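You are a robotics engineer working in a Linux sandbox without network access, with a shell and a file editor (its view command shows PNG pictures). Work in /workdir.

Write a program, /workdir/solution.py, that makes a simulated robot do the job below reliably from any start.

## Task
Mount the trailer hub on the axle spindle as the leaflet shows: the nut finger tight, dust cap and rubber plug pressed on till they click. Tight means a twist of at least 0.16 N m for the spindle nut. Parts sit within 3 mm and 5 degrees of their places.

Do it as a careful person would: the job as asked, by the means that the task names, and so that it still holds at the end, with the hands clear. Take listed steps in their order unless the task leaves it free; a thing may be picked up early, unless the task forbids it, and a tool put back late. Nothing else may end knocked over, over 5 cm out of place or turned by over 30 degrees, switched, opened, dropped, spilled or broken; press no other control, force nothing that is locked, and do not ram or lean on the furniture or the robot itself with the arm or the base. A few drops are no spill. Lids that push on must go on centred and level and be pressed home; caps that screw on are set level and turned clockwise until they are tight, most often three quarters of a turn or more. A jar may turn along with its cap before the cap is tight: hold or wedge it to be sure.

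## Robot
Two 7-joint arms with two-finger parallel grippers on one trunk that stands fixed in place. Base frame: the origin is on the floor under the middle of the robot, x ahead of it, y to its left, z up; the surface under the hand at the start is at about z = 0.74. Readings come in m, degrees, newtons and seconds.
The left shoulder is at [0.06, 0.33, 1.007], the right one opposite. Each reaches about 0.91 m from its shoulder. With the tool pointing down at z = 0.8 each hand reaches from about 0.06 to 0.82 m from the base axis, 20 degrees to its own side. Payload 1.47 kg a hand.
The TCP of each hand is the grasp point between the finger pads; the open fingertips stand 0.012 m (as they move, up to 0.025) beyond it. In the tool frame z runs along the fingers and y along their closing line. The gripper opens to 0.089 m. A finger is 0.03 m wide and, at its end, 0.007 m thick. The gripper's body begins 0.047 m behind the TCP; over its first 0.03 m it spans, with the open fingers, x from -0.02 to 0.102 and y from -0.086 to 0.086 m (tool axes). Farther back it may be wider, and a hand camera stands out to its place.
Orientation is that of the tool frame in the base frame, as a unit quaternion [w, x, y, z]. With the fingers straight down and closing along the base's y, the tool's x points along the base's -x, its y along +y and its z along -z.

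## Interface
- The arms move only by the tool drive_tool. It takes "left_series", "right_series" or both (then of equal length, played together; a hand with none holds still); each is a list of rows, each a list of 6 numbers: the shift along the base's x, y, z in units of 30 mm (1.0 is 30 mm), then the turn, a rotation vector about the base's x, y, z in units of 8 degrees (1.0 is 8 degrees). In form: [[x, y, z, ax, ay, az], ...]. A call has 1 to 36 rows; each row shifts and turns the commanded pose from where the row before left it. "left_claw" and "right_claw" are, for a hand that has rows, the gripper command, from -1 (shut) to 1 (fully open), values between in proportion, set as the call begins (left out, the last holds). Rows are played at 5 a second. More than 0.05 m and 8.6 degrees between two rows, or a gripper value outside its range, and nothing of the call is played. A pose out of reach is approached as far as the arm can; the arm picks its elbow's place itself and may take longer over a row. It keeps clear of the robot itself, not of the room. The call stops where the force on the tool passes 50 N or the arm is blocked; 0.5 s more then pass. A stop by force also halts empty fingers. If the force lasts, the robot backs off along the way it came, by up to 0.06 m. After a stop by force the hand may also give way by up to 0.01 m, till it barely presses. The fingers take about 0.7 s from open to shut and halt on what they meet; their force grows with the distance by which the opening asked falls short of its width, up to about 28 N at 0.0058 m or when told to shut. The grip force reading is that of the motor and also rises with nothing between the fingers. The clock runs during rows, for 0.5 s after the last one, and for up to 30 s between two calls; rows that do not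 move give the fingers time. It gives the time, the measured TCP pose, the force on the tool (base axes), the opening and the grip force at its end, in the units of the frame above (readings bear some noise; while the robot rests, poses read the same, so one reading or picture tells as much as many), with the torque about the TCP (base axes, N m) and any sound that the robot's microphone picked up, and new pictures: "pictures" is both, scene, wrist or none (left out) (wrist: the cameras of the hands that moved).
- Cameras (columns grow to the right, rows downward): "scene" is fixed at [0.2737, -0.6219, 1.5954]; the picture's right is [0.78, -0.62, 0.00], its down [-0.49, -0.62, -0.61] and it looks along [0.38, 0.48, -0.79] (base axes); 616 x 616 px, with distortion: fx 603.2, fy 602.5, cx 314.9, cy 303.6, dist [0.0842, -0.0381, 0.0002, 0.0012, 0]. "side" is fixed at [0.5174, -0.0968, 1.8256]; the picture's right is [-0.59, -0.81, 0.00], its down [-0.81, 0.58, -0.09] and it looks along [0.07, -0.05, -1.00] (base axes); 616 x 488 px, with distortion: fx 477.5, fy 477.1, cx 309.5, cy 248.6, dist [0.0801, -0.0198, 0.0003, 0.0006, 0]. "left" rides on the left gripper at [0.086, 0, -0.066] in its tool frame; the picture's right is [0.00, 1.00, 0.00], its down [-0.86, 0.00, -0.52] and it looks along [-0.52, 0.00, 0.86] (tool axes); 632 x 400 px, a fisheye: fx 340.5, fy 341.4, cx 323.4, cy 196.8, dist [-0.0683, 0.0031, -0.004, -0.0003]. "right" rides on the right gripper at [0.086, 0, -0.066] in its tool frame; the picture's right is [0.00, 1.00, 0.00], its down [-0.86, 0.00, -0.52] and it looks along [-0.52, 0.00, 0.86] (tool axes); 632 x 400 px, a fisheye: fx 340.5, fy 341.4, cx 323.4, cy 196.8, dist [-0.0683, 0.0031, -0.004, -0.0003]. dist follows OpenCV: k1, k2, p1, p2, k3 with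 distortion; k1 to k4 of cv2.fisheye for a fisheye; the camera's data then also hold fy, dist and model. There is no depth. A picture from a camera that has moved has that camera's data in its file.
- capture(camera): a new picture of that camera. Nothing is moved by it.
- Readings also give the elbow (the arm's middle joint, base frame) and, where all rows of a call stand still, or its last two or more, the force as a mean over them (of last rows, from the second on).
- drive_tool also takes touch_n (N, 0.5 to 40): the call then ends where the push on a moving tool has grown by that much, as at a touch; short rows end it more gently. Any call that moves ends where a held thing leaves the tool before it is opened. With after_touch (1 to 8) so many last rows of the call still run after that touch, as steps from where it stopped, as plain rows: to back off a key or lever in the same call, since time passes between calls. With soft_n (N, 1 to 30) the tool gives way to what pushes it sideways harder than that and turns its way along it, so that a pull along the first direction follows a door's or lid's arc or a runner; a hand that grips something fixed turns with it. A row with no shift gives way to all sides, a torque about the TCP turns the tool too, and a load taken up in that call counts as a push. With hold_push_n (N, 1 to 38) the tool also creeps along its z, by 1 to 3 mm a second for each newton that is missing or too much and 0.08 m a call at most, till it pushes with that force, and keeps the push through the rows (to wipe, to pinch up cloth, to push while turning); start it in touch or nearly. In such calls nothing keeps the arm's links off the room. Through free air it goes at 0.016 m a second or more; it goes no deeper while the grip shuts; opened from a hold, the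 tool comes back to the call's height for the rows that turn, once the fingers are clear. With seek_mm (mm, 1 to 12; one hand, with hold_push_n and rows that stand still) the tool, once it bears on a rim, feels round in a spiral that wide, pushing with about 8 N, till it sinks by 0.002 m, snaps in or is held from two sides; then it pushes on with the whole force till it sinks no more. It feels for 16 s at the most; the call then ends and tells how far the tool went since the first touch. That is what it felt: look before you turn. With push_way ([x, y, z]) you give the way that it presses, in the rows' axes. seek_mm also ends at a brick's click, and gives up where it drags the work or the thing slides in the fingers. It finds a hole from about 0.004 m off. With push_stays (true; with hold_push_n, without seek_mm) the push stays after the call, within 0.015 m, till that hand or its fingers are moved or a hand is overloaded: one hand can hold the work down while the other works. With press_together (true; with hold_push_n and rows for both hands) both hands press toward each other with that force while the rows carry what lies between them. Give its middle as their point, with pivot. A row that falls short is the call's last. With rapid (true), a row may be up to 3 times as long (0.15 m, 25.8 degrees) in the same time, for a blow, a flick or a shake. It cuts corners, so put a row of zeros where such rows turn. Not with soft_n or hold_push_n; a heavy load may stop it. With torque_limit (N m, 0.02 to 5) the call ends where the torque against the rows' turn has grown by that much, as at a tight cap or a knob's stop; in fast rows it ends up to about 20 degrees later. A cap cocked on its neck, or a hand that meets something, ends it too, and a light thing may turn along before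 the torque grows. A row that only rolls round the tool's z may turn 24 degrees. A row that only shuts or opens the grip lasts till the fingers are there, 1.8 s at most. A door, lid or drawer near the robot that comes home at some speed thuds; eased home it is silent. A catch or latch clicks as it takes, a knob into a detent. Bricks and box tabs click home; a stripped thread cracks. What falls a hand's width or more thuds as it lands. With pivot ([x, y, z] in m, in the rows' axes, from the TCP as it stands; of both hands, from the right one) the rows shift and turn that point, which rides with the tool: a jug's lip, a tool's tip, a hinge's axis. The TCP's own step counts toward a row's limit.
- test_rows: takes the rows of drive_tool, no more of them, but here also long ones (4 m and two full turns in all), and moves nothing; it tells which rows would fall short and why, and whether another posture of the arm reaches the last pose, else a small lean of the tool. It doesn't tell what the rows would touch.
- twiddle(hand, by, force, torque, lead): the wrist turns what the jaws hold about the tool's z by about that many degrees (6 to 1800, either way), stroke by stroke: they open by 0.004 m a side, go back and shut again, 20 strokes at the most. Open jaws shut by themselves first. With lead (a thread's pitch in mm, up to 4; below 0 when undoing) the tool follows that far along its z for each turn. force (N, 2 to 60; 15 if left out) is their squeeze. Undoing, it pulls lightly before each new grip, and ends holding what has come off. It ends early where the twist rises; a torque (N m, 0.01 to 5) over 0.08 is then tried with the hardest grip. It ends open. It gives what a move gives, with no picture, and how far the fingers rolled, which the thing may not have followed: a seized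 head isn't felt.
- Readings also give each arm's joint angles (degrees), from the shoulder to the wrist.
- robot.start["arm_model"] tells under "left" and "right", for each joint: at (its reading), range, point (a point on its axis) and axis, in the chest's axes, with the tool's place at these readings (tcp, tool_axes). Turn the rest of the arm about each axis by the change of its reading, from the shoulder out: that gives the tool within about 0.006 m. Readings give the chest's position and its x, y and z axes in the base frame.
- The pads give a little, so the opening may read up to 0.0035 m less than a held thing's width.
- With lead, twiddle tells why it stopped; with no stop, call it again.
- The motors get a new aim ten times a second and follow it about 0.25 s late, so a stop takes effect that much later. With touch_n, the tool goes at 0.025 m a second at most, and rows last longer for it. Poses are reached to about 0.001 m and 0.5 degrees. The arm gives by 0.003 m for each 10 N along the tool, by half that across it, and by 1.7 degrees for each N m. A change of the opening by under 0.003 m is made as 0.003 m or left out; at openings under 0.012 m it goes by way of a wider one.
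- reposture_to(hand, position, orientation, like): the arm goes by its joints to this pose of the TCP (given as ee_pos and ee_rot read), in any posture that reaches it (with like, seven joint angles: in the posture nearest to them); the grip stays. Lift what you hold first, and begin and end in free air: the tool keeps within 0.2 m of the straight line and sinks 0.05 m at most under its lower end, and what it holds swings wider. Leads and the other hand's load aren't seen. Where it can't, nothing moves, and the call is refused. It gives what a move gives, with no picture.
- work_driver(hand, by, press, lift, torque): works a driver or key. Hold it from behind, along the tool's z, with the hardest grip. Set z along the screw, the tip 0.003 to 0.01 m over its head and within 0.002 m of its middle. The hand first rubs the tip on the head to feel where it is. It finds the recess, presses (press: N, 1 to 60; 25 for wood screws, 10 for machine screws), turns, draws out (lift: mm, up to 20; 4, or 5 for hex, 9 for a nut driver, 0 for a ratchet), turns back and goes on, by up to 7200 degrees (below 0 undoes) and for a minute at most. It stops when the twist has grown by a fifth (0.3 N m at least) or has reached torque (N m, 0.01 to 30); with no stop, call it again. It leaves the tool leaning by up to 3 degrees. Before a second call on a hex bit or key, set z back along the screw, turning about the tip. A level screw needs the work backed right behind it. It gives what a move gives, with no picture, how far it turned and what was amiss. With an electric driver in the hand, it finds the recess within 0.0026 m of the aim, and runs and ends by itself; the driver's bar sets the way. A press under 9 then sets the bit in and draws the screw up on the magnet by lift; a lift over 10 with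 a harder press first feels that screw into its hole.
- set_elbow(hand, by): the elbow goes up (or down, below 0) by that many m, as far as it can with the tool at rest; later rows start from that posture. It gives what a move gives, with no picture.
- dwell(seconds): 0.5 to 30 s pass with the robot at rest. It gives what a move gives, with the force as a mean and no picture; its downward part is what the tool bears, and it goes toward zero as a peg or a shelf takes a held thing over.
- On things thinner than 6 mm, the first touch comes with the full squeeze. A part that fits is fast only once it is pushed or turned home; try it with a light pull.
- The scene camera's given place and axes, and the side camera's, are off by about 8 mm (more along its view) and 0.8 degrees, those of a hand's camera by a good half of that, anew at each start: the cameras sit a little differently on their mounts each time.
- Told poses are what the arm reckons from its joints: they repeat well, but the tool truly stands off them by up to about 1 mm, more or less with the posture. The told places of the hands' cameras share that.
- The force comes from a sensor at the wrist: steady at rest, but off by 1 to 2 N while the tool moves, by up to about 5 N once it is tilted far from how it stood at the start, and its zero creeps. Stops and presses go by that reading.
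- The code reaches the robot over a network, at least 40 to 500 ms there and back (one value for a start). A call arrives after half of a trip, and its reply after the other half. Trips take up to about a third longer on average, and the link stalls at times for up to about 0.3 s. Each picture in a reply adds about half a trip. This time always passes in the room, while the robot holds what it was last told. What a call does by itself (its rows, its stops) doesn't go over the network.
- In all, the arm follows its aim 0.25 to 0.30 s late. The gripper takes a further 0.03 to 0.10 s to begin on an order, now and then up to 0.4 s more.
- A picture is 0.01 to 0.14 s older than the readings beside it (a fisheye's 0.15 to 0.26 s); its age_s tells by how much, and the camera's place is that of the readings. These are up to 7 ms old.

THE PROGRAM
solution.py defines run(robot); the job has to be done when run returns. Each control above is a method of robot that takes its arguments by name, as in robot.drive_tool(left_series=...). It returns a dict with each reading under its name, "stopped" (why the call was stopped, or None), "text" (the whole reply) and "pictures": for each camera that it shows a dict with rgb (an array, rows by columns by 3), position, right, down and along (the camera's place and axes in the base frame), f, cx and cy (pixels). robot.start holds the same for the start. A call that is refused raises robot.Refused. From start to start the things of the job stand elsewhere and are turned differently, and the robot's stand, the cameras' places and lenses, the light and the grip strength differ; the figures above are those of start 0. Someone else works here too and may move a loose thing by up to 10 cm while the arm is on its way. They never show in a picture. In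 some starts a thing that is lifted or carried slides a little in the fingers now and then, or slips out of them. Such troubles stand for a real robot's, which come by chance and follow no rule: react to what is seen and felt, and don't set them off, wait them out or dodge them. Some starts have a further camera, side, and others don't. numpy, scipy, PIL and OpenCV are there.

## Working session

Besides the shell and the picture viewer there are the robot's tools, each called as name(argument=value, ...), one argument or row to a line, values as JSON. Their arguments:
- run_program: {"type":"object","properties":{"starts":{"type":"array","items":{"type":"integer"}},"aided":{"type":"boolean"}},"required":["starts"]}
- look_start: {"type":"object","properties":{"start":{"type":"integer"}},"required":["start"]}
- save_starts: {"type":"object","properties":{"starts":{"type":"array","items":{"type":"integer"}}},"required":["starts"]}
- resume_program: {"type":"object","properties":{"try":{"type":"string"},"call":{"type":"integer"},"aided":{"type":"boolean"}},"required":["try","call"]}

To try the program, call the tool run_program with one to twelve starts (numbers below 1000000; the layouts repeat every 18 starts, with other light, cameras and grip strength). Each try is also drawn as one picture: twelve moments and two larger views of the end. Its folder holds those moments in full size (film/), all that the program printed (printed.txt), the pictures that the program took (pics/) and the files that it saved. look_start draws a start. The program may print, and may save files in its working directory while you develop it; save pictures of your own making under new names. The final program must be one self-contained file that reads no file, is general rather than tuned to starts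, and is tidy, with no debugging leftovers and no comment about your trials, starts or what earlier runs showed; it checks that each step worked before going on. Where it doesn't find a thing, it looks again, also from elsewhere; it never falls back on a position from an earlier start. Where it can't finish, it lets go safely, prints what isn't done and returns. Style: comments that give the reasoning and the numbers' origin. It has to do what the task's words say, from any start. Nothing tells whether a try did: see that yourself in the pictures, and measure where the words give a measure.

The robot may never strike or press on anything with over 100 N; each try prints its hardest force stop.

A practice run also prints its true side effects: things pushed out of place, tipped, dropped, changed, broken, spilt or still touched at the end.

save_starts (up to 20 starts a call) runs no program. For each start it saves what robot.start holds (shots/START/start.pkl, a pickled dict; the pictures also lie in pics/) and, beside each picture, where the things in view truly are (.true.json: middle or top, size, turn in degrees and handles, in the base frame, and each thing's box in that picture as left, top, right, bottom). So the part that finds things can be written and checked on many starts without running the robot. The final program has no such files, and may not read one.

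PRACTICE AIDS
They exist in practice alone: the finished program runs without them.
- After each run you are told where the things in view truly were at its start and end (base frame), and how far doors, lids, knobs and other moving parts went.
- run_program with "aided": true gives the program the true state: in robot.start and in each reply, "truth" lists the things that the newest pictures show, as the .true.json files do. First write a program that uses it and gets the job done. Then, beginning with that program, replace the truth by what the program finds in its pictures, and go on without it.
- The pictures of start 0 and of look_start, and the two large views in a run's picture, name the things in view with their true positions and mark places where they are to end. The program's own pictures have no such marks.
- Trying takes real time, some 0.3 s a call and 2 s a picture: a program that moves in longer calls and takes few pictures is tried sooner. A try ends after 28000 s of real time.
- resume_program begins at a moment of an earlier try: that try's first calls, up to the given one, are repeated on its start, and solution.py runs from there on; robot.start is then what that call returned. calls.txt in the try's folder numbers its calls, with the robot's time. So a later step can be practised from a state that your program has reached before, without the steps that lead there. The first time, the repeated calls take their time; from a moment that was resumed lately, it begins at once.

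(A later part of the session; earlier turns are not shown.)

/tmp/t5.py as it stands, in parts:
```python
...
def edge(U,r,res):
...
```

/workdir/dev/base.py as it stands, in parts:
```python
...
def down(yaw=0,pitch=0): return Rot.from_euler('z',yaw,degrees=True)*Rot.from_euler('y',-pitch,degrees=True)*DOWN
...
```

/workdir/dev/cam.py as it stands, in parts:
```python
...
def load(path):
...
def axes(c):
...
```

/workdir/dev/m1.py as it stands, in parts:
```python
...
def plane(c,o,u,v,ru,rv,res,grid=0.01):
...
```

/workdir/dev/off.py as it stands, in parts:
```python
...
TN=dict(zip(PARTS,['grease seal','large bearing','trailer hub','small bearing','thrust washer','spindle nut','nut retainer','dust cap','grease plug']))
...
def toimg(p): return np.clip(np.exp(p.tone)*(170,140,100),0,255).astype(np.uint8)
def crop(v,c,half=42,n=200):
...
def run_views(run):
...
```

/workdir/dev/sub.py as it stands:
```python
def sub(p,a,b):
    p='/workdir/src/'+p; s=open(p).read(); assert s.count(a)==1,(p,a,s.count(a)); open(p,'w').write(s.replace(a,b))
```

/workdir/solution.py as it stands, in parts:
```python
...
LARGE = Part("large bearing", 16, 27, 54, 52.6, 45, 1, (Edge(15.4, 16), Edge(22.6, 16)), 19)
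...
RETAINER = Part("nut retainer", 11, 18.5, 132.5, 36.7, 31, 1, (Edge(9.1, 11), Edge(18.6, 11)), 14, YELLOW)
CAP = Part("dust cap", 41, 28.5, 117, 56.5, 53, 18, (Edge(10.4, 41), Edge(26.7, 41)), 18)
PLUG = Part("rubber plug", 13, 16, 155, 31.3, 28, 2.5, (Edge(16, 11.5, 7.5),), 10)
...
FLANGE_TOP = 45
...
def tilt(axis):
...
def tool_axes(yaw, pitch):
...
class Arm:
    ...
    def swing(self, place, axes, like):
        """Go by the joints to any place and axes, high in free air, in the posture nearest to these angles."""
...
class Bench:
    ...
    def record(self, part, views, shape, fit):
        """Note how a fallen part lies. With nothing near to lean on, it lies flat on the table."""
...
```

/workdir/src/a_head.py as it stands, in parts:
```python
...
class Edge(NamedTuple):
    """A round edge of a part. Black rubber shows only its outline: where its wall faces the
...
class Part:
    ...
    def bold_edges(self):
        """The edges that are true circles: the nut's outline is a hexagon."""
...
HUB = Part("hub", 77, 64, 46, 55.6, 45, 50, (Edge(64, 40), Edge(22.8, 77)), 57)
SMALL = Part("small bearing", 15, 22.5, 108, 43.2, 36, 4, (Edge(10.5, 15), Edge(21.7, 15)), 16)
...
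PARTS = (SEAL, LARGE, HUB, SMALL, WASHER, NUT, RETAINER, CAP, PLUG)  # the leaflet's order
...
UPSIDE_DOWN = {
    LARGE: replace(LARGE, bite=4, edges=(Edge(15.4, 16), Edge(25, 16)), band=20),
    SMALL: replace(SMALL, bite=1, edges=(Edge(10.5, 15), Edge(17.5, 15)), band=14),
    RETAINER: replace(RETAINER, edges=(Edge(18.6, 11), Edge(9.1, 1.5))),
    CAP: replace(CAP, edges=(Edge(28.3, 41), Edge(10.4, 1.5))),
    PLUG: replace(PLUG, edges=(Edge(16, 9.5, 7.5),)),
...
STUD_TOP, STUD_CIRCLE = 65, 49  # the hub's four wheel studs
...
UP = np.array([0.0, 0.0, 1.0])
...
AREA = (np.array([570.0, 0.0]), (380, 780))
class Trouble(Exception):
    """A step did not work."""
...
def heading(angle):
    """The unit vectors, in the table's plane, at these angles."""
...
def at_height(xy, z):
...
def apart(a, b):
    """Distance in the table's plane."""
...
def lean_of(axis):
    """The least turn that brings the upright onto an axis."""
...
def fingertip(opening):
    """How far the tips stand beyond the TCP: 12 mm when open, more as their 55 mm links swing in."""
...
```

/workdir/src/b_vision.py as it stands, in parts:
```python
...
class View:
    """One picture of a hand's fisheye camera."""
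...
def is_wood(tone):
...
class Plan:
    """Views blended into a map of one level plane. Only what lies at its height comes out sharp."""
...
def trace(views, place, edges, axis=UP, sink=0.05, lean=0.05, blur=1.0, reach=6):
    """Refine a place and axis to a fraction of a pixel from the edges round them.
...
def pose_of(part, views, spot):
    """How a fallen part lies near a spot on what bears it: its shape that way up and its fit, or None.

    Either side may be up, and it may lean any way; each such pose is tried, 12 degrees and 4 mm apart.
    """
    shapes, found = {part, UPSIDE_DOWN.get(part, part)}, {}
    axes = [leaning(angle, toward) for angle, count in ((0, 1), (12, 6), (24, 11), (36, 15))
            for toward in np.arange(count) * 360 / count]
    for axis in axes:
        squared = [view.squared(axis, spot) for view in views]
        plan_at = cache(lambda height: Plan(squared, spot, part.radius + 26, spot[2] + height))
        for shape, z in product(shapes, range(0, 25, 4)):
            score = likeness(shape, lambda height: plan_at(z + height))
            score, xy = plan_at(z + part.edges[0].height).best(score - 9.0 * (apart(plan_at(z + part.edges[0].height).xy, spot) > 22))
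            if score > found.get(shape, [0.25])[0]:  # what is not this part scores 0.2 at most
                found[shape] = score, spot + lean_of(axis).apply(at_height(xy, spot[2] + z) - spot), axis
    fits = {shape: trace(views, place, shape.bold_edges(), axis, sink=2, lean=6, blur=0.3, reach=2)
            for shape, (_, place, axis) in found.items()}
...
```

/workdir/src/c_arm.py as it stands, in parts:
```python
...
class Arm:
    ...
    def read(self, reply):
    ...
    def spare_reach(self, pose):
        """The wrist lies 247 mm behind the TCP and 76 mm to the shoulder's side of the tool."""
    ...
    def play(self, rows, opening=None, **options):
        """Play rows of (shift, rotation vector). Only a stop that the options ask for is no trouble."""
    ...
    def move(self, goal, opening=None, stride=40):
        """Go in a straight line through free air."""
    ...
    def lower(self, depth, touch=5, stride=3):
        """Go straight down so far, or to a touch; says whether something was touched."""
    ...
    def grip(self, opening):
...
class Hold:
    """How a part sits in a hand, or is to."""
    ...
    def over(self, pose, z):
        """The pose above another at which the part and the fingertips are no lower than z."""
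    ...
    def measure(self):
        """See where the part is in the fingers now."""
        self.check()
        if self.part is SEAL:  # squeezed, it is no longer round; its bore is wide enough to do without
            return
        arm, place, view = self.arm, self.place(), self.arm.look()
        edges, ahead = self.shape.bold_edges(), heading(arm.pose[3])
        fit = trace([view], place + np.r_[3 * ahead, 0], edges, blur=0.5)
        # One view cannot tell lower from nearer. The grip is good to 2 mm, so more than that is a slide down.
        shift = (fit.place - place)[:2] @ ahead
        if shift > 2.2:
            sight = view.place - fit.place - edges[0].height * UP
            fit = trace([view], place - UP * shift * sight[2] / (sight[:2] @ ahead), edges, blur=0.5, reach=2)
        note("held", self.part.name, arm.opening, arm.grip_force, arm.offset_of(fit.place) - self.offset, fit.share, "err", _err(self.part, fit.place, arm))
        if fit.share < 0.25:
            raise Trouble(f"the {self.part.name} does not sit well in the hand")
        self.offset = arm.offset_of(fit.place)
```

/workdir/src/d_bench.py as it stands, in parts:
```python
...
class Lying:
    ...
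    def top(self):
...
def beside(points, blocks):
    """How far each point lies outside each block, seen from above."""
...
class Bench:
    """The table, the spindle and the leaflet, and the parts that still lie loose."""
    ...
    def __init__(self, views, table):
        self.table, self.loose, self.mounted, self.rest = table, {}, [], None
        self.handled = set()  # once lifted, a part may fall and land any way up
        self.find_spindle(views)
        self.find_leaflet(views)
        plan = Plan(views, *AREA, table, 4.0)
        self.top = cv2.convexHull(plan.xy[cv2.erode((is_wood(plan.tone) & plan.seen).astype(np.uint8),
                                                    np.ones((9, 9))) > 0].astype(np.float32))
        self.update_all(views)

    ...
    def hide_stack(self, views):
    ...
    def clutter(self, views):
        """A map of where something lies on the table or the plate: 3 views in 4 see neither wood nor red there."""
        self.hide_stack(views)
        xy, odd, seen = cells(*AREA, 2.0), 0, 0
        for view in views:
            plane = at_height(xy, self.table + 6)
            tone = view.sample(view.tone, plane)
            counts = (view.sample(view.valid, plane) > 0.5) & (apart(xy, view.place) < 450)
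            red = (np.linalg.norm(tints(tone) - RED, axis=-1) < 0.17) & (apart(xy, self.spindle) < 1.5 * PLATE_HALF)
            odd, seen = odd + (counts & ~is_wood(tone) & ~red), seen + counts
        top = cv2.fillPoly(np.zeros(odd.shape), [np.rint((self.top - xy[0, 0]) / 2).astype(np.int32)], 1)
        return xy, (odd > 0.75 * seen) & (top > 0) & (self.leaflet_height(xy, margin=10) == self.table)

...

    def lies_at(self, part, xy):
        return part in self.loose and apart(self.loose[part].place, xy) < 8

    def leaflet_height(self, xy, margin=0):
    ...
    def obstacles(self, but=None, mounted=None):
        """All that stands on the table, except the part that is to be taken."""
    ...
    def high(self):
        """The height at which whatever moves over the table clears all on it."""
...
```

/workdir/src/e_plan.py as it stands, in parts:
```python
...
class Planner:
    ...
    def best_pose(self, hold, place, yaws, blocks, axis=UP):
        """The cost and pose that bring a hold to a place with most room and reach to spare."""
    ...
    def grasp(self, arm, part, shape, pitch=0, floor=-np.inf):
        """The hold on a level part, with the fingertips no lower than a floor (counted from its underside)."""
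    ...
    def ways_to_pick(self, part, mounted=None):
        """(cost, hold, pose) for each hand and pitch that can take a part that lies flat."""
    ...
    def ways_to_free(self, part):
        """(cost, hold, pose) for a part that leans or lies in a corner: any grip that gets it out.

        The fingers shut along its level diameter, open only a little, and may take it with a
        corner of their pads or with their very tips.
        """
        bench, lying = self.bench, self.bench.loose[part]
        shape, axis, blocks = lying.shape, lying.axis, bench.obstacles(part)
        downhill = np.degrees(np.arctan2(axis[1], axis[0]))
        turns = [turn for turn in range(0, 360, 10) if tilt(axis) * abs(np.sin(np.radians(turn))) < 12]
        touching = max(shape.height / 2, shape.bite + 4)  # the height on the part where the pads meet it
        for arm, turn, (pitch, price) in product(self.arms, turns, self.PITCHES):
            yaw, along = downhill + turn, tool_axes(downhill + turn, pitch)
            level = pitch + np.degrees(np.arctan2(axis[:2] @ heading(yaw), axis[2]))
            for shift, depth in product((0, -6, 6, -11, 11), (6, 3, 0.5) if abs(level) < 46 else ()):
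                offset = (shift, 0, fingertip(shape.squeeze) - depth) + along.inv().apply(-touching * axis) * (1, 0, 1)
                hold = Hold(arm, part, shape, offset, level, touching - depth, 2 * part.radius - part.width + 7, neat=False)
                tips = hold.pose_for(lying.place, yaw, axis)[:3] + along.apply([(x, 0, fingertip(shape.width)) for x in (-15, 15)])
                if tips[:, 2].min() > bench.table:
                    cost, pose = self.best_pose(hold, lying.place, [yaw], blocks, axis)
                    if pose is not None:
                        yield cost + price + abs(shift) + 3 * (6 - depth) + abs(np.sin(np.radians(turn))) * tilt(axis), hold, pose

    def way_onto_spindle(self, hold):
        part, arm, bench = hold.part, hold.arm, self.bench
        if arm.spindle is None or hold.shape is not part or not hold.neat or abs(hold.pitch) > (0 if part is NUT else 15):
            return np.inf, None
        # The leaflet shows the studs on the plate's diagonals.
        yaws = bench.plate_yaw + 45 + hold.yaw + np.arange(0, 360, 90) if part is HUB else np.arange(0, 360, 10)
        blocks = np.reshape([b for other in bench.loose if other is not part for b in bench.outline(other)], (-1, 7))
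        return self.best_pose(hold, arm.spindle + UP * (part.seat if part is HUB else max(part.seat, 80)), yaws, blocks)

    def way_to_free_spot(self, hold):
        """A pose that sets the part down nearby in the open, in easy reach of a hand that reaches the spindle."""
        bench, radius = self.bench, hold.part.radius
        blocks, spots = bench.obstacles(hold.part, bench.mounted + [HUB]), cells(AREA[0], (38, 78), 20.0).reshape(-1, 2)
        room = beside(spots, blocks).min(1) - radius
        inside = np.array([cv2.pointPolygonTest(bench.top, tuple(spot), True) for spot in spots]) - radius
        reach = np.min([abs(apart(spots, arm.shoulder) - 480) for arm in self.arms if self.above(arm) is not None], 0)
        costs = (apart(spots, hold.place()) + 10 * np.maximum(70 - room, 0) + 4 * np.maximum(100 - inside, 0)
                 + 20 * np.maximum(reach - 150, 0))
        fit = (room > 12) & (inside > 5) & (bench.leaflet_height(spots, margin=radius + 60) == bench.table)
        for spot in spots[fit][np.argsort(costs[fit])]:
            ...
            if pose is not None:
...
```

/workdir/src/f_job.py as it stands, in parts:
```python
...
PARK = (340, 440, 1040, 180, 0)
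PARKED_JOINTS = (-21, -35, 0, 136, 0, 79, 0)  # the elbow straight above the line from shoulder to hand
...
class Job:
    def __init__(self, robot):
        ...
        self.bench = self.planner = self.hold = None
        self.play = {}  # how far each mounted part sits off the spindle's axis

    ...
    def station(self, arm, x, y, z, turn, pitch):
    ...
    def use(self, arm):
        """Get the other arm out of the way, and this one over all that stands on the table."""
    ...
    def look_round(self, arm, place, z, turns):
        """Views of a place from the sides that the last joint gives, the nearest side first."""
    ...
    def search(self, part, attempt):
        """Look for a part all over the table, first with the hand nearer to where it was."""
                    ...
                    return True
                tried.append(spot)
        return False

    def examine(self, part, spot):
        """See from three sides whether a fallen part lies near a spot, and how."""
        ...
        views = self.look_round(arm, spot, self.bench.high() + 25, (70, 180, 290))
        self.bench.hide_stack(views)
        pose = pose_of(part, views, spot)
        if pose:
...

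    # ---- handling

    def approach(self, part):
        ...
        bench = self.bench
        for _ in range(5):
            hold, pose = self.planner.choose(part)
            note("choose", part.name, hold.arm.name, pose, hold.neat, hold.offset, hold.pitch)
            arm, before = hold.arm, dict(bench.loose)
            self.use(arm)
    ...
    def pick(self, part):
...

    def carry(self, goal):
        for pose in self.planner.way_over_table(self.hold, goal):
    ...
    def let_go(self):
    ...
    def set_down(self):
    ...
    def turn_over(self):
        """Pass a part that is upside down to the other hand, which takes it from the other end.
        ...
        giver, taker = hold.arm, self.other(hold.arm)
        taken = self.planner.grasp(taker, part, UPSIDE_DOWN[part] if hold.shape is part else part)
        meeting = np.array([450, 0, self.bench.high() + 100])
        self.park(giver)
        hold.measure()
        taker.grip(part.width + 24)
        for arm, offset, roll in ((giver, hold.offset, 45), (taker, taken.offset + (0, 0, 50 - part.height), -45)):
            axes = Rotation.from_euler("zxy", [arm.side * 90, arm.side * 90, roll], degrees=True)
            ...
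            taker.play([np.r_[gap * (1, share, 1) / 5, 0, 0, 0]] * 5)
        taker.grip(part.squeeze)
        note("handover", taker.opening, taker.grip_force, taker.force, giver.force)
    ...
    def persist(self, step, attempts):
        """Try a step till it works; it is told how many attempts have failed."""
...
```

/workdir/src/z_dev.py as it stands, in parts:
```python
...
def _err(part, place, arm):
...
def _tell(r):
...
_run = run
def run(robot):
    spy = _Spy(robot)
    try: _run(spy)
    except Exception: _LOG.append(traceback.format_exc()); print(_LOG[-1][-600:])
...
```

```bash
cd /workdir; grep -h -m3 -E "traced" runs/020_start127/log.txt; cat > /tmp/m.py <<'E'
def note(*a): pass
exec(open('/workdir/dev/off.py').read())
S=[]
def pose(r,h): return 1000*np.array(r[h+'_ee_pos']),Rotation.from_quat(np.roll(r[h+'_ee_rot'],-1))
for run in sorted(glob.glob('/workdir/runs/02[01]_*/calls.pkl')):
    run=run.split('/')[-2]
    try: calls,W,get=run_views(run)
    except Exception as e: print(run,e); continue
    log=open(f'/workdir/runs/{run}/log.txt').read().split('\n')
    C={c[0]:c for c in calls}; first=False
    for l in log:
        m=re.match(r'(\d+) traced \[(.*?)\] \[(.*?)\]',l)
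        if m: place=np.array(m[3].split(),float); place[2]=float(m[2].split()[2]); first=True; n0=int(m[1])
        m=re.match(r'(\d+) held ([a-z ]+) \d',l)
        if m and first:
            first=False
            n=int(m[1]); part=[p for p in PARTS if p.name==m[2]][0]; h=W[n][0]
            g=min(i for i in C if i>n0 and C[i][2][1]=='grip'); tcp,R=pose(C[g][4],h); off=R.inv().apply(place-tcp)*(1,0,1)
            k=max(i for i in C if i<n and C[i][1]!='capture'); tcp,R=pose(C[k][4],h)
            t=[t for t in C[n][4].get('truth',[]) if t['name']==TN[part]]
            if not t: continue
            v=get(n); S.append((run,n,part.name,dict(rgb=v.rgb,position=v.place/1000,right=v.axes[0],down=v.axes[1],along=v.axes[2],f=v.focal[0],fy=v.focal[1],cx=v.middle[0],cy=v.middle[1],dist=v.dist),v.valid.astype(np.uint8),tcp,R,off,1000*np.array(t[0]['centre'])-(0,0,part.height/2),t[0]['tilt']))
pickle.dump(S,open('/tmp/held.pkl','wb')); print(len(S))
E
python3 /tmp/m.py | tail -3
cat > /tmp/m2.py <<'E'
def note(*a): pass
exec(open('/workdir/dev/off.py').read())
for run,n,name,pic,valid,tcp,R,off,true,tl in sorted(pickle.load(open('/tmp/held.pkl','rb')),key=lambda s:s[2]):
    v=View(pic,np.zeros(6)); v.valid=valid.astype(np.float32); part=[p for p in PARTS if p.name==name][0]
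    place=tcp+R.apply(off); edges=part.bold_edges()
    fits=[trace([v],place-s*UP,edges,blur=0.5,reach=2.5) for s in range(0,13,3)]
    print(run[-3:],n,name[:9].ljust(9),'true-prior',R.inv().apply(true-place).round(1),'t',tl,' '.join('%.2f(%.1f,%.1f)'%(f.share,*R.inv().apply(f.place-place)[:2]) for f in fits))
E
python3 /tmp/m2.py
```

```text
74 traced [ 675.   -283.    740.49] [ 674.99 -283.13  740.47] 0.93 err [-1.  -0.9 -0.5] t0
102 traced [438.   217.   740.49] [438.12 216.11 741.66] 0.87 err [ 1.  -0.5 -1.7] t0
129 traced [629.   270.   740.49] [629.26 270.03 742.25] 0.77 err [ 1.4 -0.7 -2.8] t0Traceback (most recent call last):
  File "/tmp/m.py", line 18, in <module>
    g=min(i for i in C if i>n0 and C[i][2][1]=='grip'); tcp,R=pose(C[g][4],h); off=R.inv().apply(place-tcp)*(1,0,1)
ValueError: min() iterable argument is empty
Traceback (most recent call last):
  File "/tmp/m2.py", line 3, in <module>
    for run,n,name,pic,valid,tcp,R,off,true,tl in sorted(pickle.load(open('/tmp/held.pkl','rb')),key=lambda s:s[2]):
                                                                     ~~~~^^^^^^^^^^^^^^^^^^^^^^
FileNotFoundError: [Errno 2] No such file or directory: '/tmp/held.pkl'
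```

```bash
cd /workdir; python3 - <<'E'
import pickle
for n,nm,who,kw,r in pickle.load(open('runs/020_start127/calls.pkl','rb'))[100:110]: print(n,nm,who,list(kw))
E
sed -i "s/C\[i\]\[2\]\[1\]=='grip')/i<n and C[i][3].get(h+'_claw',9)<2*part.width\/88.9-1)/" /tmp/m.py; python3 /tmp/m.py | tail -3; python3 /tmp/m2.py
```

```text
101 drive_tool ['call', 'play', 'move', 'pick', 'fetch'] ['left_series']
102 capture ['look', 'pick', 'fetch', 'mount', 'persist'] ['camera']
103 drive_tool ['call', 'play', 'settle', 'take', 'pick'] ['left_series']
104 drive_tool ['call', 'play', 'settle', 'take', 'pick'] ['left_series']
105 drive_tool ['call', 'play', 'settle', 'take', 'pick'] ['left_series']
106 drive_tool ['call', 'play', 'settle', 'take', 'pick'] ['left_series']
107 drive_tool ['call', 'play', 'lower', 'take', 'pick'] ['left_series', 'touch_n']
108 drive_tool ['call', 'play', 'grip', 'take', 'pick'] ['left_series', 'left_claw']
109 capture ['look', 'measure', 'take', 'pick', 'fetch'] ['camera']
110 drive_tool ['call', 'play', 'move', 'carry', 'mount'] ['left_series']
right [ 4.27  4.06  2.78  0.26  0.37 -0.  ] 739.4734019012274
left [-1.53 -1.03 12.57 -0.07 -0.13 -0.  ] 740.1429156200329
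55
127 285 dust cap  true-prior [ 1.   0.3 -0. ] t 0 0.62(0.9,-0.9) 0.66(-3.4,-0.7) 0.40(-4.7,-0.1) 0.33(3.8,-0.5) 0.32(-0.8,0.4)
139 367 dust cap  true-prior [ 0.4  0.7 -0.5] t 0 0.58(-0.1,0.2) 0.68(-3.9,0.2) 0.41(-5.0,0.6) 0.31(-4.1,-0.0) 0.24(-1.2,0.3)
141 393 dust cap  true-prior [ 0.7  0.5 -0.6] t 0 0.70(-0.1,1.3) 0.72(-4.2,1.3) 0.35(-2.7,0.7) 0.42(2.4,1.8) 0.37(-0.8,2.1)
131 279 dust cap  true-prior [ 0.5 -0.2 -0.5] t 0 0.59(-0.5,0.3) 0.53(-3.1,0.4) 0.33(-2.7,1.0) 0.35(2.1,0.2) 0.28(-1.3,-2.3)
135 652 dust cap  true-prior [-0.1  0.4 -0.9] t 0 0.68(-0.4,-0.1) 0.69(-4.7,-0.2) 0.38(-4.5,0.0) 0.22(2.3,-0.1) 0.25(-4.2,-1.1)
142 261 dust cap  true-prior [ 1.4  1.  -0.1] t 0 0.63(0.4,-0.9) 0.61(-3.7,-1.2) 0.30(-0.6,0.0) 0.32(-3.2,1.8) 0.38(-0.9,0.6)
127 137 hub       true-prior [-1.4  0.5 -0. ] t 0 0.62(-0.7,0.1) 0.35(-2.5,-1.7) 0.30(-2.8,-2.4) 0.33(0.2,-0.8) 0.33(-2.1,-0.5)
139 137 hub       true-prior [ 0.3  0.7 -0.5] t 0 0.61(-0.2,0.4) 0.54(-4.2,0.3) 0.23(-4.3,-2.8) 0.26(1.2,-0.4) 0.24(-1.5,-0.2)
141 202 hub       true-prior [ 0.1 -0.  -0.6] t 0 0.62(0.0,0.3) 0.48(-4.0,0.3) 0.31(-1.2,0.4) 0.33(-0.9,0.8) 0.30(1.3,-0.2)
131 140 hub       true-prior [-0.2 -0.2  3.6] t 1 0.63(2.4,-0.0) 0.67(-0.9,0.2) 0.29(-1.7,-0.1) 0.22(-1.9,-1.1) 0.22(-0.9,1.0)
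135 432 hub       true-prior [-0.7  0.1 -0.7] t 1 0.58(-1.8,-0.0) 0.31(-2.3,-0.2) 0.25(-1.3,0.2) 0.26(-1.3,-0.7) 0.23(-1.1,-0.7)
142 123 hub       true-prior [1.4 0.1 0.1] t 1 0.62(0.4,-1.3) 0.35(-3.6,-0.6) 0.36(-0.2,-2.3) 0.30(-1.2,-1.3) 0.34(-1.7,-2.2)
143 124 hub       true-prior [ 0.6 -0.3  7.6] t 0 0.28(0.1,0.2) 0.28(2.2,-1.1) 0.56(0.9,0.8) 0.62(-1.3,0.8) 0.28(-2.8,2.4)
143 263 hub       true-prior [-0.3  0.2  8.2] t 0 0.29(1.5,-2.0) 0.33(1.1,-1.5) 0.57(1.0,1.5) 0.66(-1.2,1.5) 0.43(-3.0,1.5)
127 109 large bea true-prior [-1.   0.   0.5] t 0 0.90(-1.1,-0.1) 0.89(-4.6,-0.2) 0.33(-3.5,-0.9) 0.31(-2.3,-0.1) 0.47(3.1,-0.2)
139 109 large bea true-prior [1.4 0.3 0. ] t 0 0.91(0.2,0.3) 0.91(-3.3,0.3) 0.31(-1.1,0.9) 0.21(-1.2,-2.1) 0.28(-2.5,0.4)
141 174 large bea true-prior [-0.3 -0.1 -0.1] t 0 0.84(-0.9,-0.1) 0.84(-4.4,-0.0) 0.28(-3.0,-0.6) 0.33(2.3,-0.3) 0.38(2.6,-0.8)
131 112 large bea true-prior [ 1.3 -0.4 -0.3] t 0 0.87(0.7,0.5) 0.87(-2.9,0.5) 0.28(-2.3,0.3) 0.26(-0.6,-1.3) 0.28(-3.6,0.0)
135 405 large bea true-prior [0.  0.2 2.1] t 0 0.88(2.8,-0.3) 0.88(-0.8,-0.3) 0.89(-4.5,-0.4) 0.27(-2.9,-0.3) 0.23(-3.7,-1.5)
142 96 large bea true-prior [ 0.6  0.1 -0.1] t 1 0.88(-0.1,-1.4) 0.88(-3.6,-1.7) 0.29(-2.2,-1.1) 0.24(-2.3,-0.3) 0.35(-2.0,-0.9)
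143 97 large bea true-prior [ 2.7  0.  -0.3] t 0 0.78(1.8,0.8) 0.78(-1.4,0.7) 0.78(-4.5,0.5) 0.36(-2.1,1.3) 0.33(1.3,0.5)
127 225 nut       true-prior [-1.8  0.1  0. ] t 0 1.00(-1.3,0.1) 1.00(-4.6,0.1) 0.42(-0.4,-0.2) 0.47(-2.8,-0.2) 0.52(3.5,2.4)
139 304 nut       true-prior [ 1.4  0.3 -0.5] t 0 1.00(-0.0,-0.0) 1.00(-3.2,0.0) 0.55(0.6,0.4) 0.50(-2.4,0.3) 0.48(3.2,-0.3)
141 285 nut       true-prior [ 1.5 -0.5 -0.6] t 0 0.70(0.1,-0.9) 0.57(-1.6,-0.4) 0.48(1.6,0.8) 0.53(-1.2,1.4) 0.47(3.0,-1.2)
131 221 nut       true-prior [-0.1 -0.6 -0.4] t 0 0.95(-0.2,-0.4) 0.97(-3.2,-0.1) 0.42(0.5,-0.3) 0.33(-1.9,0.2) 0.57(2.2,-0.7)
135 586 nut       true-prior [ 0.3  0.1 -0.2] t 1 0.95(1.3,-0.6) 0.95(-1.8,-0.5) 0.47(2.0,-0.7) 0.45(-0.4,-0.3) 0.45(-3.3,-0.2)
142 202 nut       true-prior [ 0.9  0.6 -0.6] t 1 0.93(0.3,-1.3) 0.93(-3.0,-1.5) 0.50(0.7,-2.0) 0.47(-2.3,-2.2) 0.42(2.0,0.0)
127 258 nut retai true-prior [ 1.3  0.2 -0. ] t 0 0.78(0.2,-0.8) 0.78(-3.2,-0.6) 0.78(-6.4,-0.5) 0.42(0.8,-0.8) 0.40(-2.1,-0.8)
139 339 nut retai true-prior [-1.1 -0.4 -0.5] t 0 0.76(0.2,1.0) 0.76(-3.1,0.9) 0.43(-4.9,0.4) 0.42(1.0,1.2) 0.38(0.6,-0.9)
141 326 nut retai true-prior [-0.3  0.2 -0.6] t 0 0.77(-0.2,1.2) 0.74(-3.4,1.3) 0.59(-6.0,1.3) 0.39(1.2,-0.6) 0.38(-1.6,1.3)
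141 365 nut retai true-prior [ 0.1 -0.  -0.6] t 0 0.79(-0.7,0.1) 0.79(-3.9,0.2) 0.35(-4.7,-1.2) 0.33(0.4,-1.8) 0.39(-2.1,0.1)
131 253 nut retai true-prior [-0.2 -0.6  0.2] t 0 0.75(-1.3,0.2) 0.72(-4.6,0.2) 0.38(2.6,1.3) 0.43(-0.2,0.2) 0.49(-1.4,0.4)
135 620 nut retai true-prior [-0.7  0.3 -1. ] t 0 0.75(-1.6,-0.1) 0.25(-1.0,-0.8) 0.38(2.2,-0.9) 0.37(-0.9,-0.5) 0.41(-1.7,0.1)
142 235 nut retai true-prior [2.  0.5 0.5] t 0 0.72(1.5,-1.2) 0.72(-1.7,-1.3) 0.39(-3.8,-1.9) 0.36(2.2,1.2) 0.51(1.2,-1.0)
127 334 rubber pl true-prior [-0.8  0.  -0. ] t 1 0.58(-0.7,-0.0) 0.32(1.3,0.5) 0.25(0.2,-1.4) 0.33(-1.4,0.5) 0.25(-1.1,1.9)
139 414 rubber pl true-prior [ 0.9  0.1 -0.5] t 1 0.58(0.3,0.1) 0.60(-2.7,0.2) 0.23(2.4,0.8) 0.38(1.2,0.6) 0.30(-1.3,1.0)
139 477 rubber pl true-prior [ 0.5  0.6 -0.5] t 1 0.53(0.3,0.1) 0.52(-2.6,0.1) 0.22(0.4,1.2) 0.37(0.8,3.5) 0.28(-1.3,1.4)
141 442 rubber pl true-prior [ 1.2 -0.6 -0.6] t 0 0.48(0.3,0.4) 0.48(-2.8,0.4) 0.23(0.1,-0.9) 0.38(-0.0,-1.7) 0.30(-0.2,-3.4)
131 324 rubber pl true-prior [ 0.3  0.4 -0.9] t 1 0.65(-0.0,0.3) 0.65(-3.1,0.3) 0.23(0.7,2.2) 0.25(-1.1,1.3) 0.20(-0.8,1.0)
135 699 rubber pl true-prior [-0.6  0.  -1.4] t 1 0.63(0.4,-0.7) 0.62(-2.5,-0.7) 0.27(1.3,1.5) 0.23(-0.9,-1.1) 0.25(-1.6,0.4)
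142 308 rubber pl true-prior [ 1.   0.3 -0.8] t 1 0.65(0.8,-1.0) 0.63(-2.3,-1.2) 0.25(1.1,-1.8) 0.27(-0.6,-1.4) 0.25(-0.5,-0.4)
127 165 small bea true-prior [ 0.8  0.1 -0. ] t 0 0.86(0.4,-0.6) 0.86(-2.9,-0.4) 0.86(-6.2,-0.3) 0.46(0.7,-2.5) 0.44(2.3,-1.0)
139 166 small bea true-prior [-0.7 -0.2 -0.5] t 0 0.84(0.1,0.7) 0.85(-3.2,0.5) 0.47(-5.4,0.4) 0.31(2.2,-1.7) 0.43(2.5,0.9)
139 205 small bea true-prior [-1.3 -0.6 -0.5] t 0 0.81(-0.1,0.5) 0.81(-3.4,0.3) 0.47(-5.8,0.0) 0.42(0.5,-1.1) 0.41(2.0,0.5)
139 246 small bea true-prior [-1.5  0.2 -0.5] t 0 0.84(-0.2,0.5) 0.84(-3.5,0.4) 0.30(-4.1,-1.2) 0.41(0.3,-1.0) 0.49(2.2,0.5)
141 229 small bea true-prior [-0.4 -0.2 -0.6] t 0 0.86(-0.6,0.5) 0.86(-3.8,0.5) 0.34(3.1,-1.4) 0.30(1.3,-2.6) 0.42(1.6,0.5)
131 167 small bea true-prior [0.7 0.3 0.1] t 0 0.78(-0.4,0.4) 0.79(-3.7,0.3) 0.28(-3.0,0.3) 0.36(-0.7,-0.7) 0.43(1.5,0.2)
135 458 small bea true-prior [-0.4  0.5 -0.9] t 0 0.81(-1.0,-0.1) 0.81(-4.4,-0.2) 0.26(2.1,1.2) 0.23(-1.3,-1.2) 0.25(0.1,1.5)
142 149 small bea true-prior [1.4 0.4 0.1] t 0 0.70(0.5,-1.3) 0.72(-2.8,-1.5) 0.45(-5.6,-1.2) 0.35(0.3,0.1) 0.32(3.1,0.5)
127 194 washer    true-prior [ 1.1 -0.2 -0. ] t 0 0.80(0.3,-0.6) 0.79(-2.9,-0.5) 0.60(-5.7,-0.4) 0.38(-1.4,1.3) 0.37(0.8,-0.2)
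139 275 washer    true-prior [-1.6 -0.3 -0.5] t 0 0.76(-0.8,0.7) 0.76(-4.0,0.6) 0.46(-5.0,-0.3) 0.37(-1.8,1.2) 0.32(0.0,1.9)
141 257 washer    true-prior [ 1.   0.1 -0.6] t 1 0.75(-0.2,1.4) 0.75(-3.2,1.4) 0.41(-4.5,0.5) 0.32(-1.8,-0.0) 0.34(1.8,-1.2)
131 193 washer    true-prior [ 0.2 -0.1 -0.5] t 1 0.73(-0.8,0.4) 0.73(-4.1,0.3) 0.34(-3.4,1.1) 0.40(0.6,3.0) 0.35(-0.7,-1.3)
135 485 washer    true-prior [ 0.5  0.  -1. ] t 0 0.73(0.3,-0.4) 0.72(-2.7,-0.4) 0.72(-5.6,-0.4) 0.28(-2.0,2.1) 0.37(-0.2,2.0)
142 175 washer    true-prior [2.2 0.8 0.5] t 0 0.75(1.6,-1.1) 0.70(-1.5,-1.3) 0.68(-4.5,-1.5) 0.30(-0.5,2.4) 0.42(1.7,0.1)
```

```bash
cd /workdir; python3 - <<'E'
import sys; sys.path.insert(0,'dev')
from sub import sub
s=open('src/c_arm.py').read()
a=s.index("        edges, ahead = self.shape.bold_edges()"); b=s.index('        note("held"')
s=s[:a]+'''        # One view can hardly tell lower from nearer. The grip is good to 2 mm, so more than that is a slide down.
        fit = max((trace([view], place - slide * UP, self.shape.bold_edges(), blur=0.5, reach=2.5)
                   for slide in (0, 4, 6, 8, 10, 12)), key=lambda fit: fit.share - apart(fit.place, place) / 20)
'''+s[b:]
s=s.replace("if fit.share < 0.25:\n            raise Trouble(f\"the {self.part.name} does not sit well","if fit.share < 0.35:\n            raise Trouble(f\"the {self.part.name} does not sit well")
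open('src/c_arm.py','w').write(s)
E
cat > /tmp/a.py <<'E'
def note(*a): print(*a)
exec(open('/workdir/dev/off.py').read())
calls,W,get=run_views('021_start143')
ks=[k for k in W if 317<k<324 or 353<k<359 or 380<k<387]
print([(k,W[k][0]) for k in ks])
ims=[crop(get(k),(548,20,778),90,330) for k in ks[:6]]
ks2=[k for k in W if 186<k<192]
ims+=[crop(get(k),(655,-498,778),90,330) for k in ks2[:3]]
cv2.imwrite('/workdir/v/a.png',cv2.cvtColor(np.vstack([np.hstack(ims[i:i+3]) for i in (0,3,6)]),cv2.COLOR_RGB2BGR))
E
python3 /tmp/a.py
```

```text
right [ 4.27  4.06  2.78  0.26  0.37 -0.  ] 739.4734019012274
left [-1.53 -1.03 12.57 -0.07 -0.13 -0.  ] 740.1429156200329
[(319, 'left'), (321, 'left'), (323, 'left'), (354, 'left'), (356, 'left'), (358, 'left'), (382, 'left'), (384, 'left'), (386, 'left')]
```

View /workdir/v/a.png

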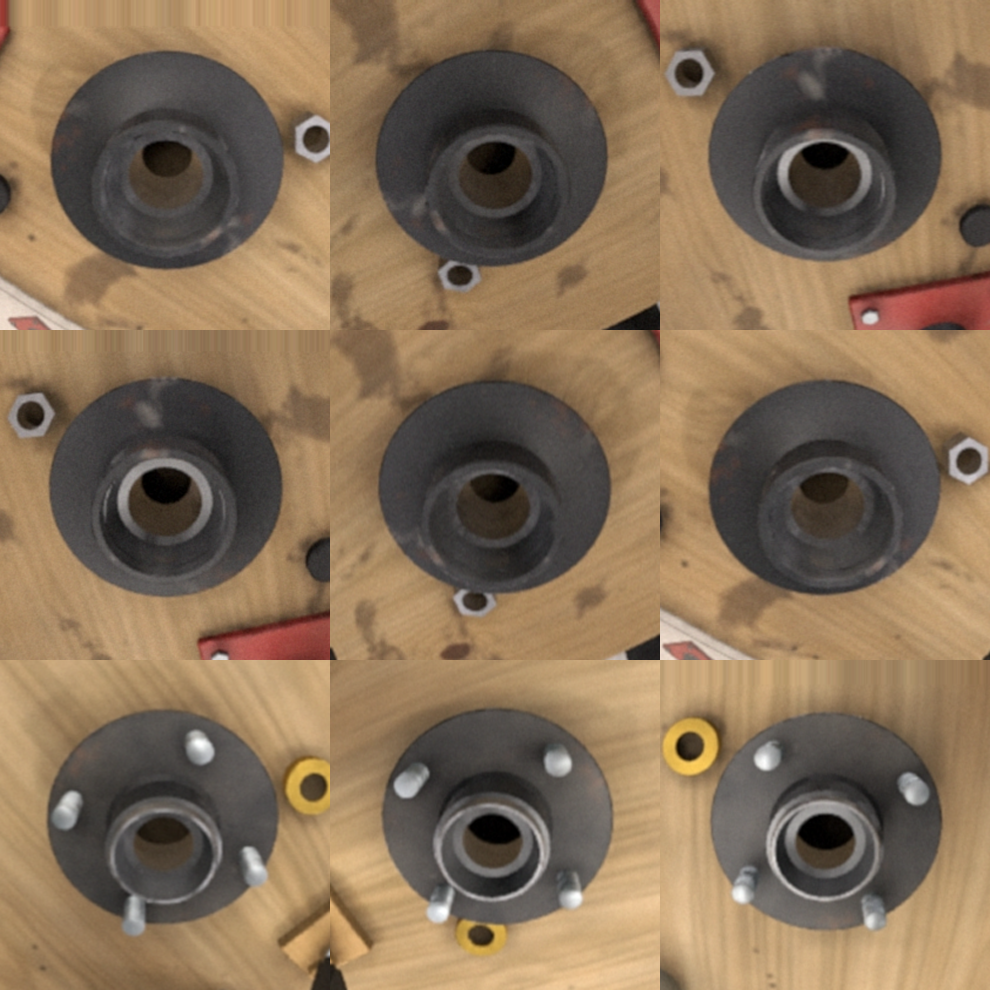

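```bash
cd /workdir; cat > /tmp/a.py <<'E'
def note(*a): print(*a)
exec(open('/workdir/dev/off.py').read())
calls,W,get=run_views('021_start143')
V=[get(k) for k in (319,321,323,354,356,358)]
f=trace(V,np.array([548,20,740.]),[Edge(64,40)],sink=5,lean=3); print(f)
c=f.place
R=np.arange(14,68,0.5); Z=np.arange(0,84,2); M=np.zeros((len(Z),len(R)))
for i,z in enumerate(Z):
    p=Plan(V,c,72,740+z,0.5)
    d=p.xy-c[:2]; r=np.hypot(d[...,0],d[...,1]); e=(p.edge*np.exp(-2j*np.arctan2(d[...,1],d[...,0]))).real
    for j,rr in enumerate(R): M[i,j]=e[abs(r-rr)<0.35].mean()
from scipy.ndimage import maximum_filter
for i,j in zip(*np.where((M==maximum_filter(M,(7,5)))&(M>0.12))): print('z',Z[i],'r',R[j],round(M[i,j],2))
E
python3 /tmp/a.py
```

```text
right [ 4.27  4.06  2.78  0.26  0.37 -0.  ] 739.4734019012274
left [-1.53 -1.03 12.57 -0.07 -0.13 -0.  ] 740.1429156200329
Fit(place=array([548.23,  20.79, 741.42]), axis=array([-0.,  0.,  1.]), share=np.float64(0.9138888888888889))
z 18 r 14.0 0.56
z 30 r 30.0 0.26
z 36 r 32.5 0.3
z 38 r 15.0 0.36
z 42 r 64.0 0.88
z 46 r 34.0 0.34
z 54 r 18.5 0.82
z 54 r 24.0 0.57
z 70 r 27.0 0.34
z 72 r 32.5 0.53
z 74 r 14.0 0.14
z 76 r 29.5 0.54
z 76 r 41.5 0.17
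z 80 r 40.0 0.17
```

```bash
cd /workdir; cat > /tmp/a.py <<'E'
def note(*a): pass
exec(open('/workdir/dev/off.py').read())
calls,W,get=run_views('021_start135')
ks=sorted(W); V=[get(k) for k in ks[:16]]
b=Bench(V,739.34); print(b.leaflet)
V2=[get(k) for k in ks if 81<k<99 or 117<k<134]; print(len(V2))
ims=[]
for VV in (V2[:8],V2):
    p=Plan(VV,*AREA,b.table+6,2.0); im=toimg(p); xy,odd=b.clutter(VV); im=im[:odd.shape[0],:odd.shape[1]].copy()
    im[odd]=im[odd]//2+np.array([0,0,127],np.uint8); L=b.leaflet_height(xy,10)>b.table; im[L]=im[L]//2
    cv2.polylines(im,[np.rint((b.top-xy[0,0])/2).astype(np.int32)],True,(0,255,0)); ims.append(im)
cv2.imwrite('/workdir/v/a.png',cv2.cvtColor(np.hstack(ims),cv2.COLOR_RGB2BGR))
E
python3 /tmp/a.py
```

```text
(array([ 760., -126.]), 19)
16
```

View /workdir/v/a.png

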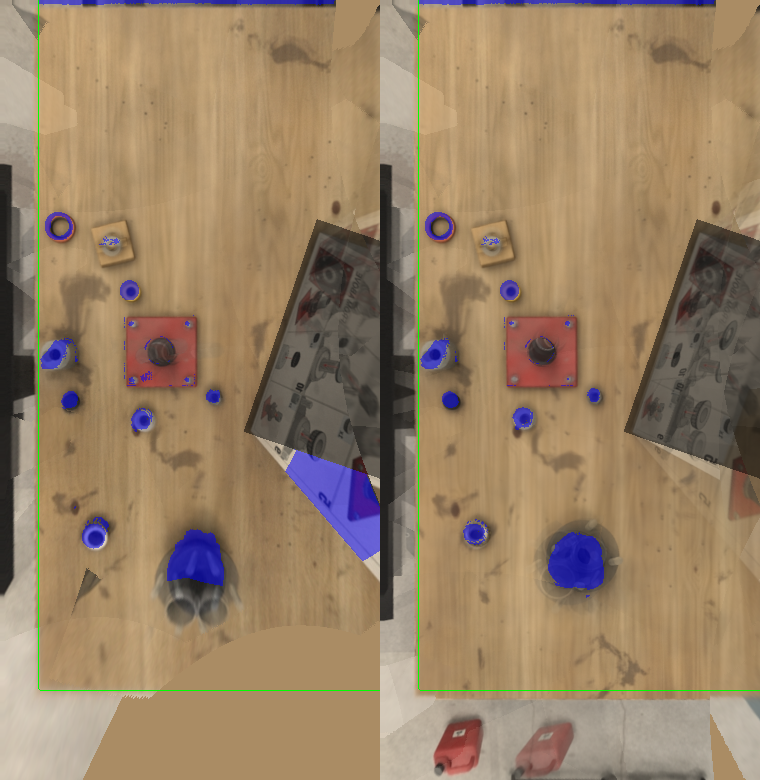

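```bash
cd /workdir; python3 - <<'E'
import sys; sys.path.insert(0,'dev')
from sub import sub
sub('a_head.py','''    SMALL: replace(SMALL''','''    HUB: replace(HUB, width=67.5, squeeze=57, edges=(Edge(64, 42), Edge(18.5, 54))),
    SMALL: replace(SMALL''')
sub('b_vision.py','(24, 11), (36, 15))','(24, 11), (36, 15), (48, 18))')
sub('b_vision.py','''    for axis in axes:
        squared''','''    for axis in axes:
        squared''')
sub('d_bench.py','''        self.top = cv2.convexHull(plan.xy[cv2.erode((is_wood(plan.tone) & plan.seen).astype(np.uint8),
                                                    np.ones((9, 9))) > 0].astype(np.float32))''','''        wood = cv2.erode((is_wood(plan.tone) & plan.seen).astype(np.uint8), np.ones((9, 9)), borderValue=0)
        self.top = cv2.convexHull(plan.xy[wood > 0].astype(np.float32))''')
sub('d_bench.py','''            red = (np''','''            for share in (0.15, 0.3, 0.5, 0.7):  # the leaflet may stand in the line of sight
                sight = plane[counts] + share * (view.place - plane[counts])
                counts[counts] = sight[:, 2] > self.leaflet_height(sight[:, :2], margin=10)
            red = (np''')
sub('e_plan.py','''        touching = max(shape.height / 2, shape.bite + 4)  # the height on the part where the pads meet it
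''','''        touching = STUD_TOP - 3 if part is HUB else max(shape.height / 2, shape.bite + 4)  # where the pads meet it
        room = min(2 * part.radius - part.width + 7, 12)
''')
sub('e_plan.py','2 * part.radius - part.width + 7, neat=False)','room, neat=False)')
sub('e_plan.py','''    def way_onto_spindle(self, hold):''','''    def way_to_drag(self, part):
        """The arm, the pose of its shut fingers on a part, and the shift that draws the part into the open."""
        bench, lying = self.bench, self.bench.loose[part]
        blocks, ways = bench.obstacles(part), []
        walls = blocks[blocks[:, 2] > lying.place[2] + 2]
        for arm, way in product(self.arms, at_height(heading(np.arange(0, 360, 20)), 0)):
            path = lying.place + np.outer(np.linspace(5, 50, 6), way)
            room = np.minimum(beside(path, walls).min(1) - part.radius, 20)
            if bench.inside(path[-1]) < 20 or bench.leaflet_height(path[-1, :2], margin=part.radius + 40) > bench.table:
                continue
            shut = Hold(arm, part, lying.shape, np.array([0, 0, fingertip(0)]), 0, 0, -lying.shape.width, neat=False)
            for out, (shut.pitch, price) in product((0, 0.6, 1), self.PITCHES[:5]):  # from its middle to its rim
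                spot = lying.place + lean_of(lying.axis).apply(out * part.radius * way + lying.shape.height * UP)
                cost, pose = self.best_pose(shut, spot, np.arange(0, 360, 20), blocks)
                if pose is not None and arm.spare_reach(pose + np.r_[50 * way, 0, 0]) > 0:
                    cost += price + 8 * out - room.mean() - 4 * min(room.min(), 0) - 30 * (way @ lying.axis)
                    ways.append((cost, arm, pose, 50 * way))
        if not ways:
            raise Trouble(f"no hand can get at the {part.name}")
        return min(ways, key=lambda way: way[0])[1:]

    def way_onto_spindle(self, hold):''')
sub('e_plan.py','''        inside = np.array([cv2.pointPolygonTest(bench.top, tuple(spot), True) for spot in spots]) - radius
''','''        inside = np.array([bench.inside(spot) for spot in spots]) - radius
''')
sub('d_bench.py','''    def lies_at(self''','''    def inside(self, place):
        """How far a place is from the table's edge."""
        return cv2.pointPolygonTest(self.top, tuple(place[:2]), True)

    def lies_at(self''')
sub('f_job.py','''    def carry(self, goal):''','''    def drag(self, part):
        """Draw a part into the open with the shut fingertips on it: their rubber grips better than the table."""
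        arm, pose, shift = self.planner.way_to_drag(part)
        note("drag", part.name, arm.name, pose, shift)
        lying = self.bench.loose.pop(part)
        self.use(arm)
        arm.move(np.r_[pose[:2], self.bench.high() + 25, pose[3:]], opening=0)
        arm.move(np.r_[pose[:2], lying.top() + 35, pose[3:]])
        if arm.lower(arm.pose[2] - pose[2] + 8, touch=3):
            arm.play([np.r_[shift / 10, 0, 0, 0]] * 10, hold_push_n=5, push_way=[0, 0, -1])
            arm.play([[0, 0, 10, 0, 0, 0]] * 2)
        if not self.examine(part, at_height(lying.place + shift, self.bench.table)):
            raise Trouble(f"the {part.name} has not followed the fingers")

    def carry(self, goal):''')
sub('f_job.py','''        for _ in range(5):
            self.pick(part)
            hold = self.hold
''','''        for _ in range(7):
            if not any(self.planner.ways_to_pick(part)):
                # Awkward grips and drags take turns, so that one that fails is not tried over and over.
                self.wedged = not self.wedged and any(self.planner.ways_to_free(part))
                if not self.wedged:
                    self.drag(part)
                    continue
            self.pick(part)
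            hold, self.wedged = self.hold, False
''')
sub('f_job.py','''        self.play = {} ''','''        self.wedged = False  # the last try at an awkward grip has failed
        self.play = {} ''')
sub('f_job.py','''        taken = self.planner.grasp(taker, part, UPSIDE_DOWN[part] if hold.shape is part else part)
''','''        # The hub's flange keeps the hands apart, so both can shut upright, which bears its weight best;
        # the fingertips stop short enough to fit inside the ring of its studs.
        rolls, floor, room = ((90, 90), STUD_TOP - 9, 13) if part is HUB else ((45, -45), -np.inf, 24)
        taken = self.planner.grasp(taker, part, UPSIDE_DOWN[part] if hold.shape is part else part, floor=floor)
''')
sub('f_job.py','taker.grip(part.width + 24)','taker.grip(taken.shape.width + room)')
sub('f_job.py','''((giver, hold.offset, 45), (taker, taken.offset + (0, 0, 50 - part.height), -45)):''','''zip((giver, taker), (hold.offset, taken.offset + (0, 0, 50 - part.height)), rolls):''')
sub('f_job.py','taker.grip(part.squeeze)','taker.grip(taken.shape.squeeze)')
sub('f_job.py','''        self.bench.hide_stack(views)
        pose = pose_of''','''        if spot[2] == self.bench.table:
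            self.bench.hide_stack(views)
        pose = pose_of''')
E
cat > /tmp/a.py <<'E'
def note(*a): print(*a)
exec(open('/workdir/dev/off.py').read())
calls,W,get=run_views('021_start143')
for ks,c in (((319,321,323),(553,33,739.8)),((354,356,358),(551,7,739.8)),([k for k in W if 186<k<192],(655,-511,739.8))):
    t=time.time(); r=pose_of(HUB,[get(k) for k in ks],np.array(c)); print(time.time()-t)
E
python3 /tmp/a.py; grep -n "" /tmp/a.py >/dev/null; ls runs/020_start140
```

```text
right [ 4.27  4.06  2.78  0.26  0.37 -0.  ] 739.4734019012274
left [-1.53 -1.03 12.57 -0.07 -0.13 -0.  ] 740.1429156200329
pose hub [553.   33.  739.8] [(False, 0.72, array([548.27,  20.91, 739.62]), 0, np.float64(0.9)), (True, 0.28, array([545.14,  25.95, 739.24]), 12, np.float64(0.3))]
26.087193250656128
pose hub [551.    7.  739.8] [(True, 0.31, array([546.47,  16.25, 738.99]), 11, np.float64(0.31)), (False, 0.73, array([548.17,  20.75, 739.13]), 0, np.float64(0.88))]
25.90416646003723
pose hub [ 655.  -511.   739.8] [(True, 0.63, array([ 655.74, -498.83,  741.04]), 0, np.float64(0.85)), (False, 0.45, array([ 655.95, -498.96,  739.68]), 1, np.float64(0.62))]
26.785004377365112
calls.pkl
calls.txt
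film
film.png
log.txt
pics
printed.txt
solution.py
```

```bash
cd /workdir; python3 - <<'E'
import sys; sys.path.insert(0,'dev')
from sub import sub
s=open('src/f_job.py').read()
a=s.index("    def examine(self"); b=s.index("    # ---- handling")
s=s[:a]+'''    def examine(self, part, *spots):
        """See from three sides whether a fallen part lies near one of these spots, and how."""
        bench, middle = self.bench, np.mean(spots, 0)
        arm = min(self.arms, key=lambda arm: apart(arm.shoulder, middle))
        self.use(arm)
        views = self.look_round(arm, middle, bench.high() + 25, (70, 180, 290))
        if spots[0][2] == bench.table:
            bench.hide_stack(views)
        poses = [pose for pose in (pose_of(part, views, spot) for spot in spots) if pose]
        if poses:
            bench.handled.add(part)
            bench.record(part, views, *max(poses, key=lambda pose: pose[1].share))
            note("examined", part.name, bench.loose[part].shape is part, bench.loose[part].place, tilt(bench.loose[part].axis), "err", _err(part, bench.loose[part].place, arm))
        return bool(poses)

'''+s[b:]
open('src/f_job.py','w').write(s)
sub('f_job.py','''                tried.append(spot)
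        return False
''','''                tried.append(spot)
        flange = at_height(bench.spindle[:2] + 52 * heading(np.arange(0, 360, 45)), bench.table + HUB.seat + FLANGE_TOP)
        return HUB in bench.mounted and self.examine(part, *flange)
''')
s=open('src/z_dev.py').read()
s=s.replace("    try: _run(spy)","    try: globals().get('_exp', _run)(spy)")
s=s.replace("def run(robot):","def _truth(job): note('TRUTH', _tell(job.arms[0].robot.capture(camera='scene')))\ndef run(robot):")
open('src/z_dev.py','w').write(s+"\n")
E
cat > dev/exp_turn.py <<'E'
def _exp(robot):
    job = Job(robot); job.persist(job.survey, 3); b = job.bench
    parts = (CAP, SMALL, HUB) if b.spindle[0] > 560 else (PLUG, RETAINER, LARGE)
    for part in parts:
        try:
            for k in range(2):
                job.planner.PITCHES = ((0, 0),)
                job.pick(part); job.turn_over(); job.set_down(); _truth(job)
                place = b.loose.pop(part).place
                if not job.examine(part, place): job.search(part, 0)
        except (Trouble, KeyError) as t:
            note("TROUBLE", repr(t), [(a.pose, a.joints) for a in job.arms]); _truth(job)
            if job.hold: job.let_go()
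            for arm in job.arms:
                pose = job.station(arm, *PARK); arm.swing(pose[:3], tool_axes(*pose[3:]), PARKED_JOINTS)
E
dev/build.sh; cat dev/exp_turn.py >> solution.py; python3 -m py_compile solution.py
```

```text
1517 solution.py
```

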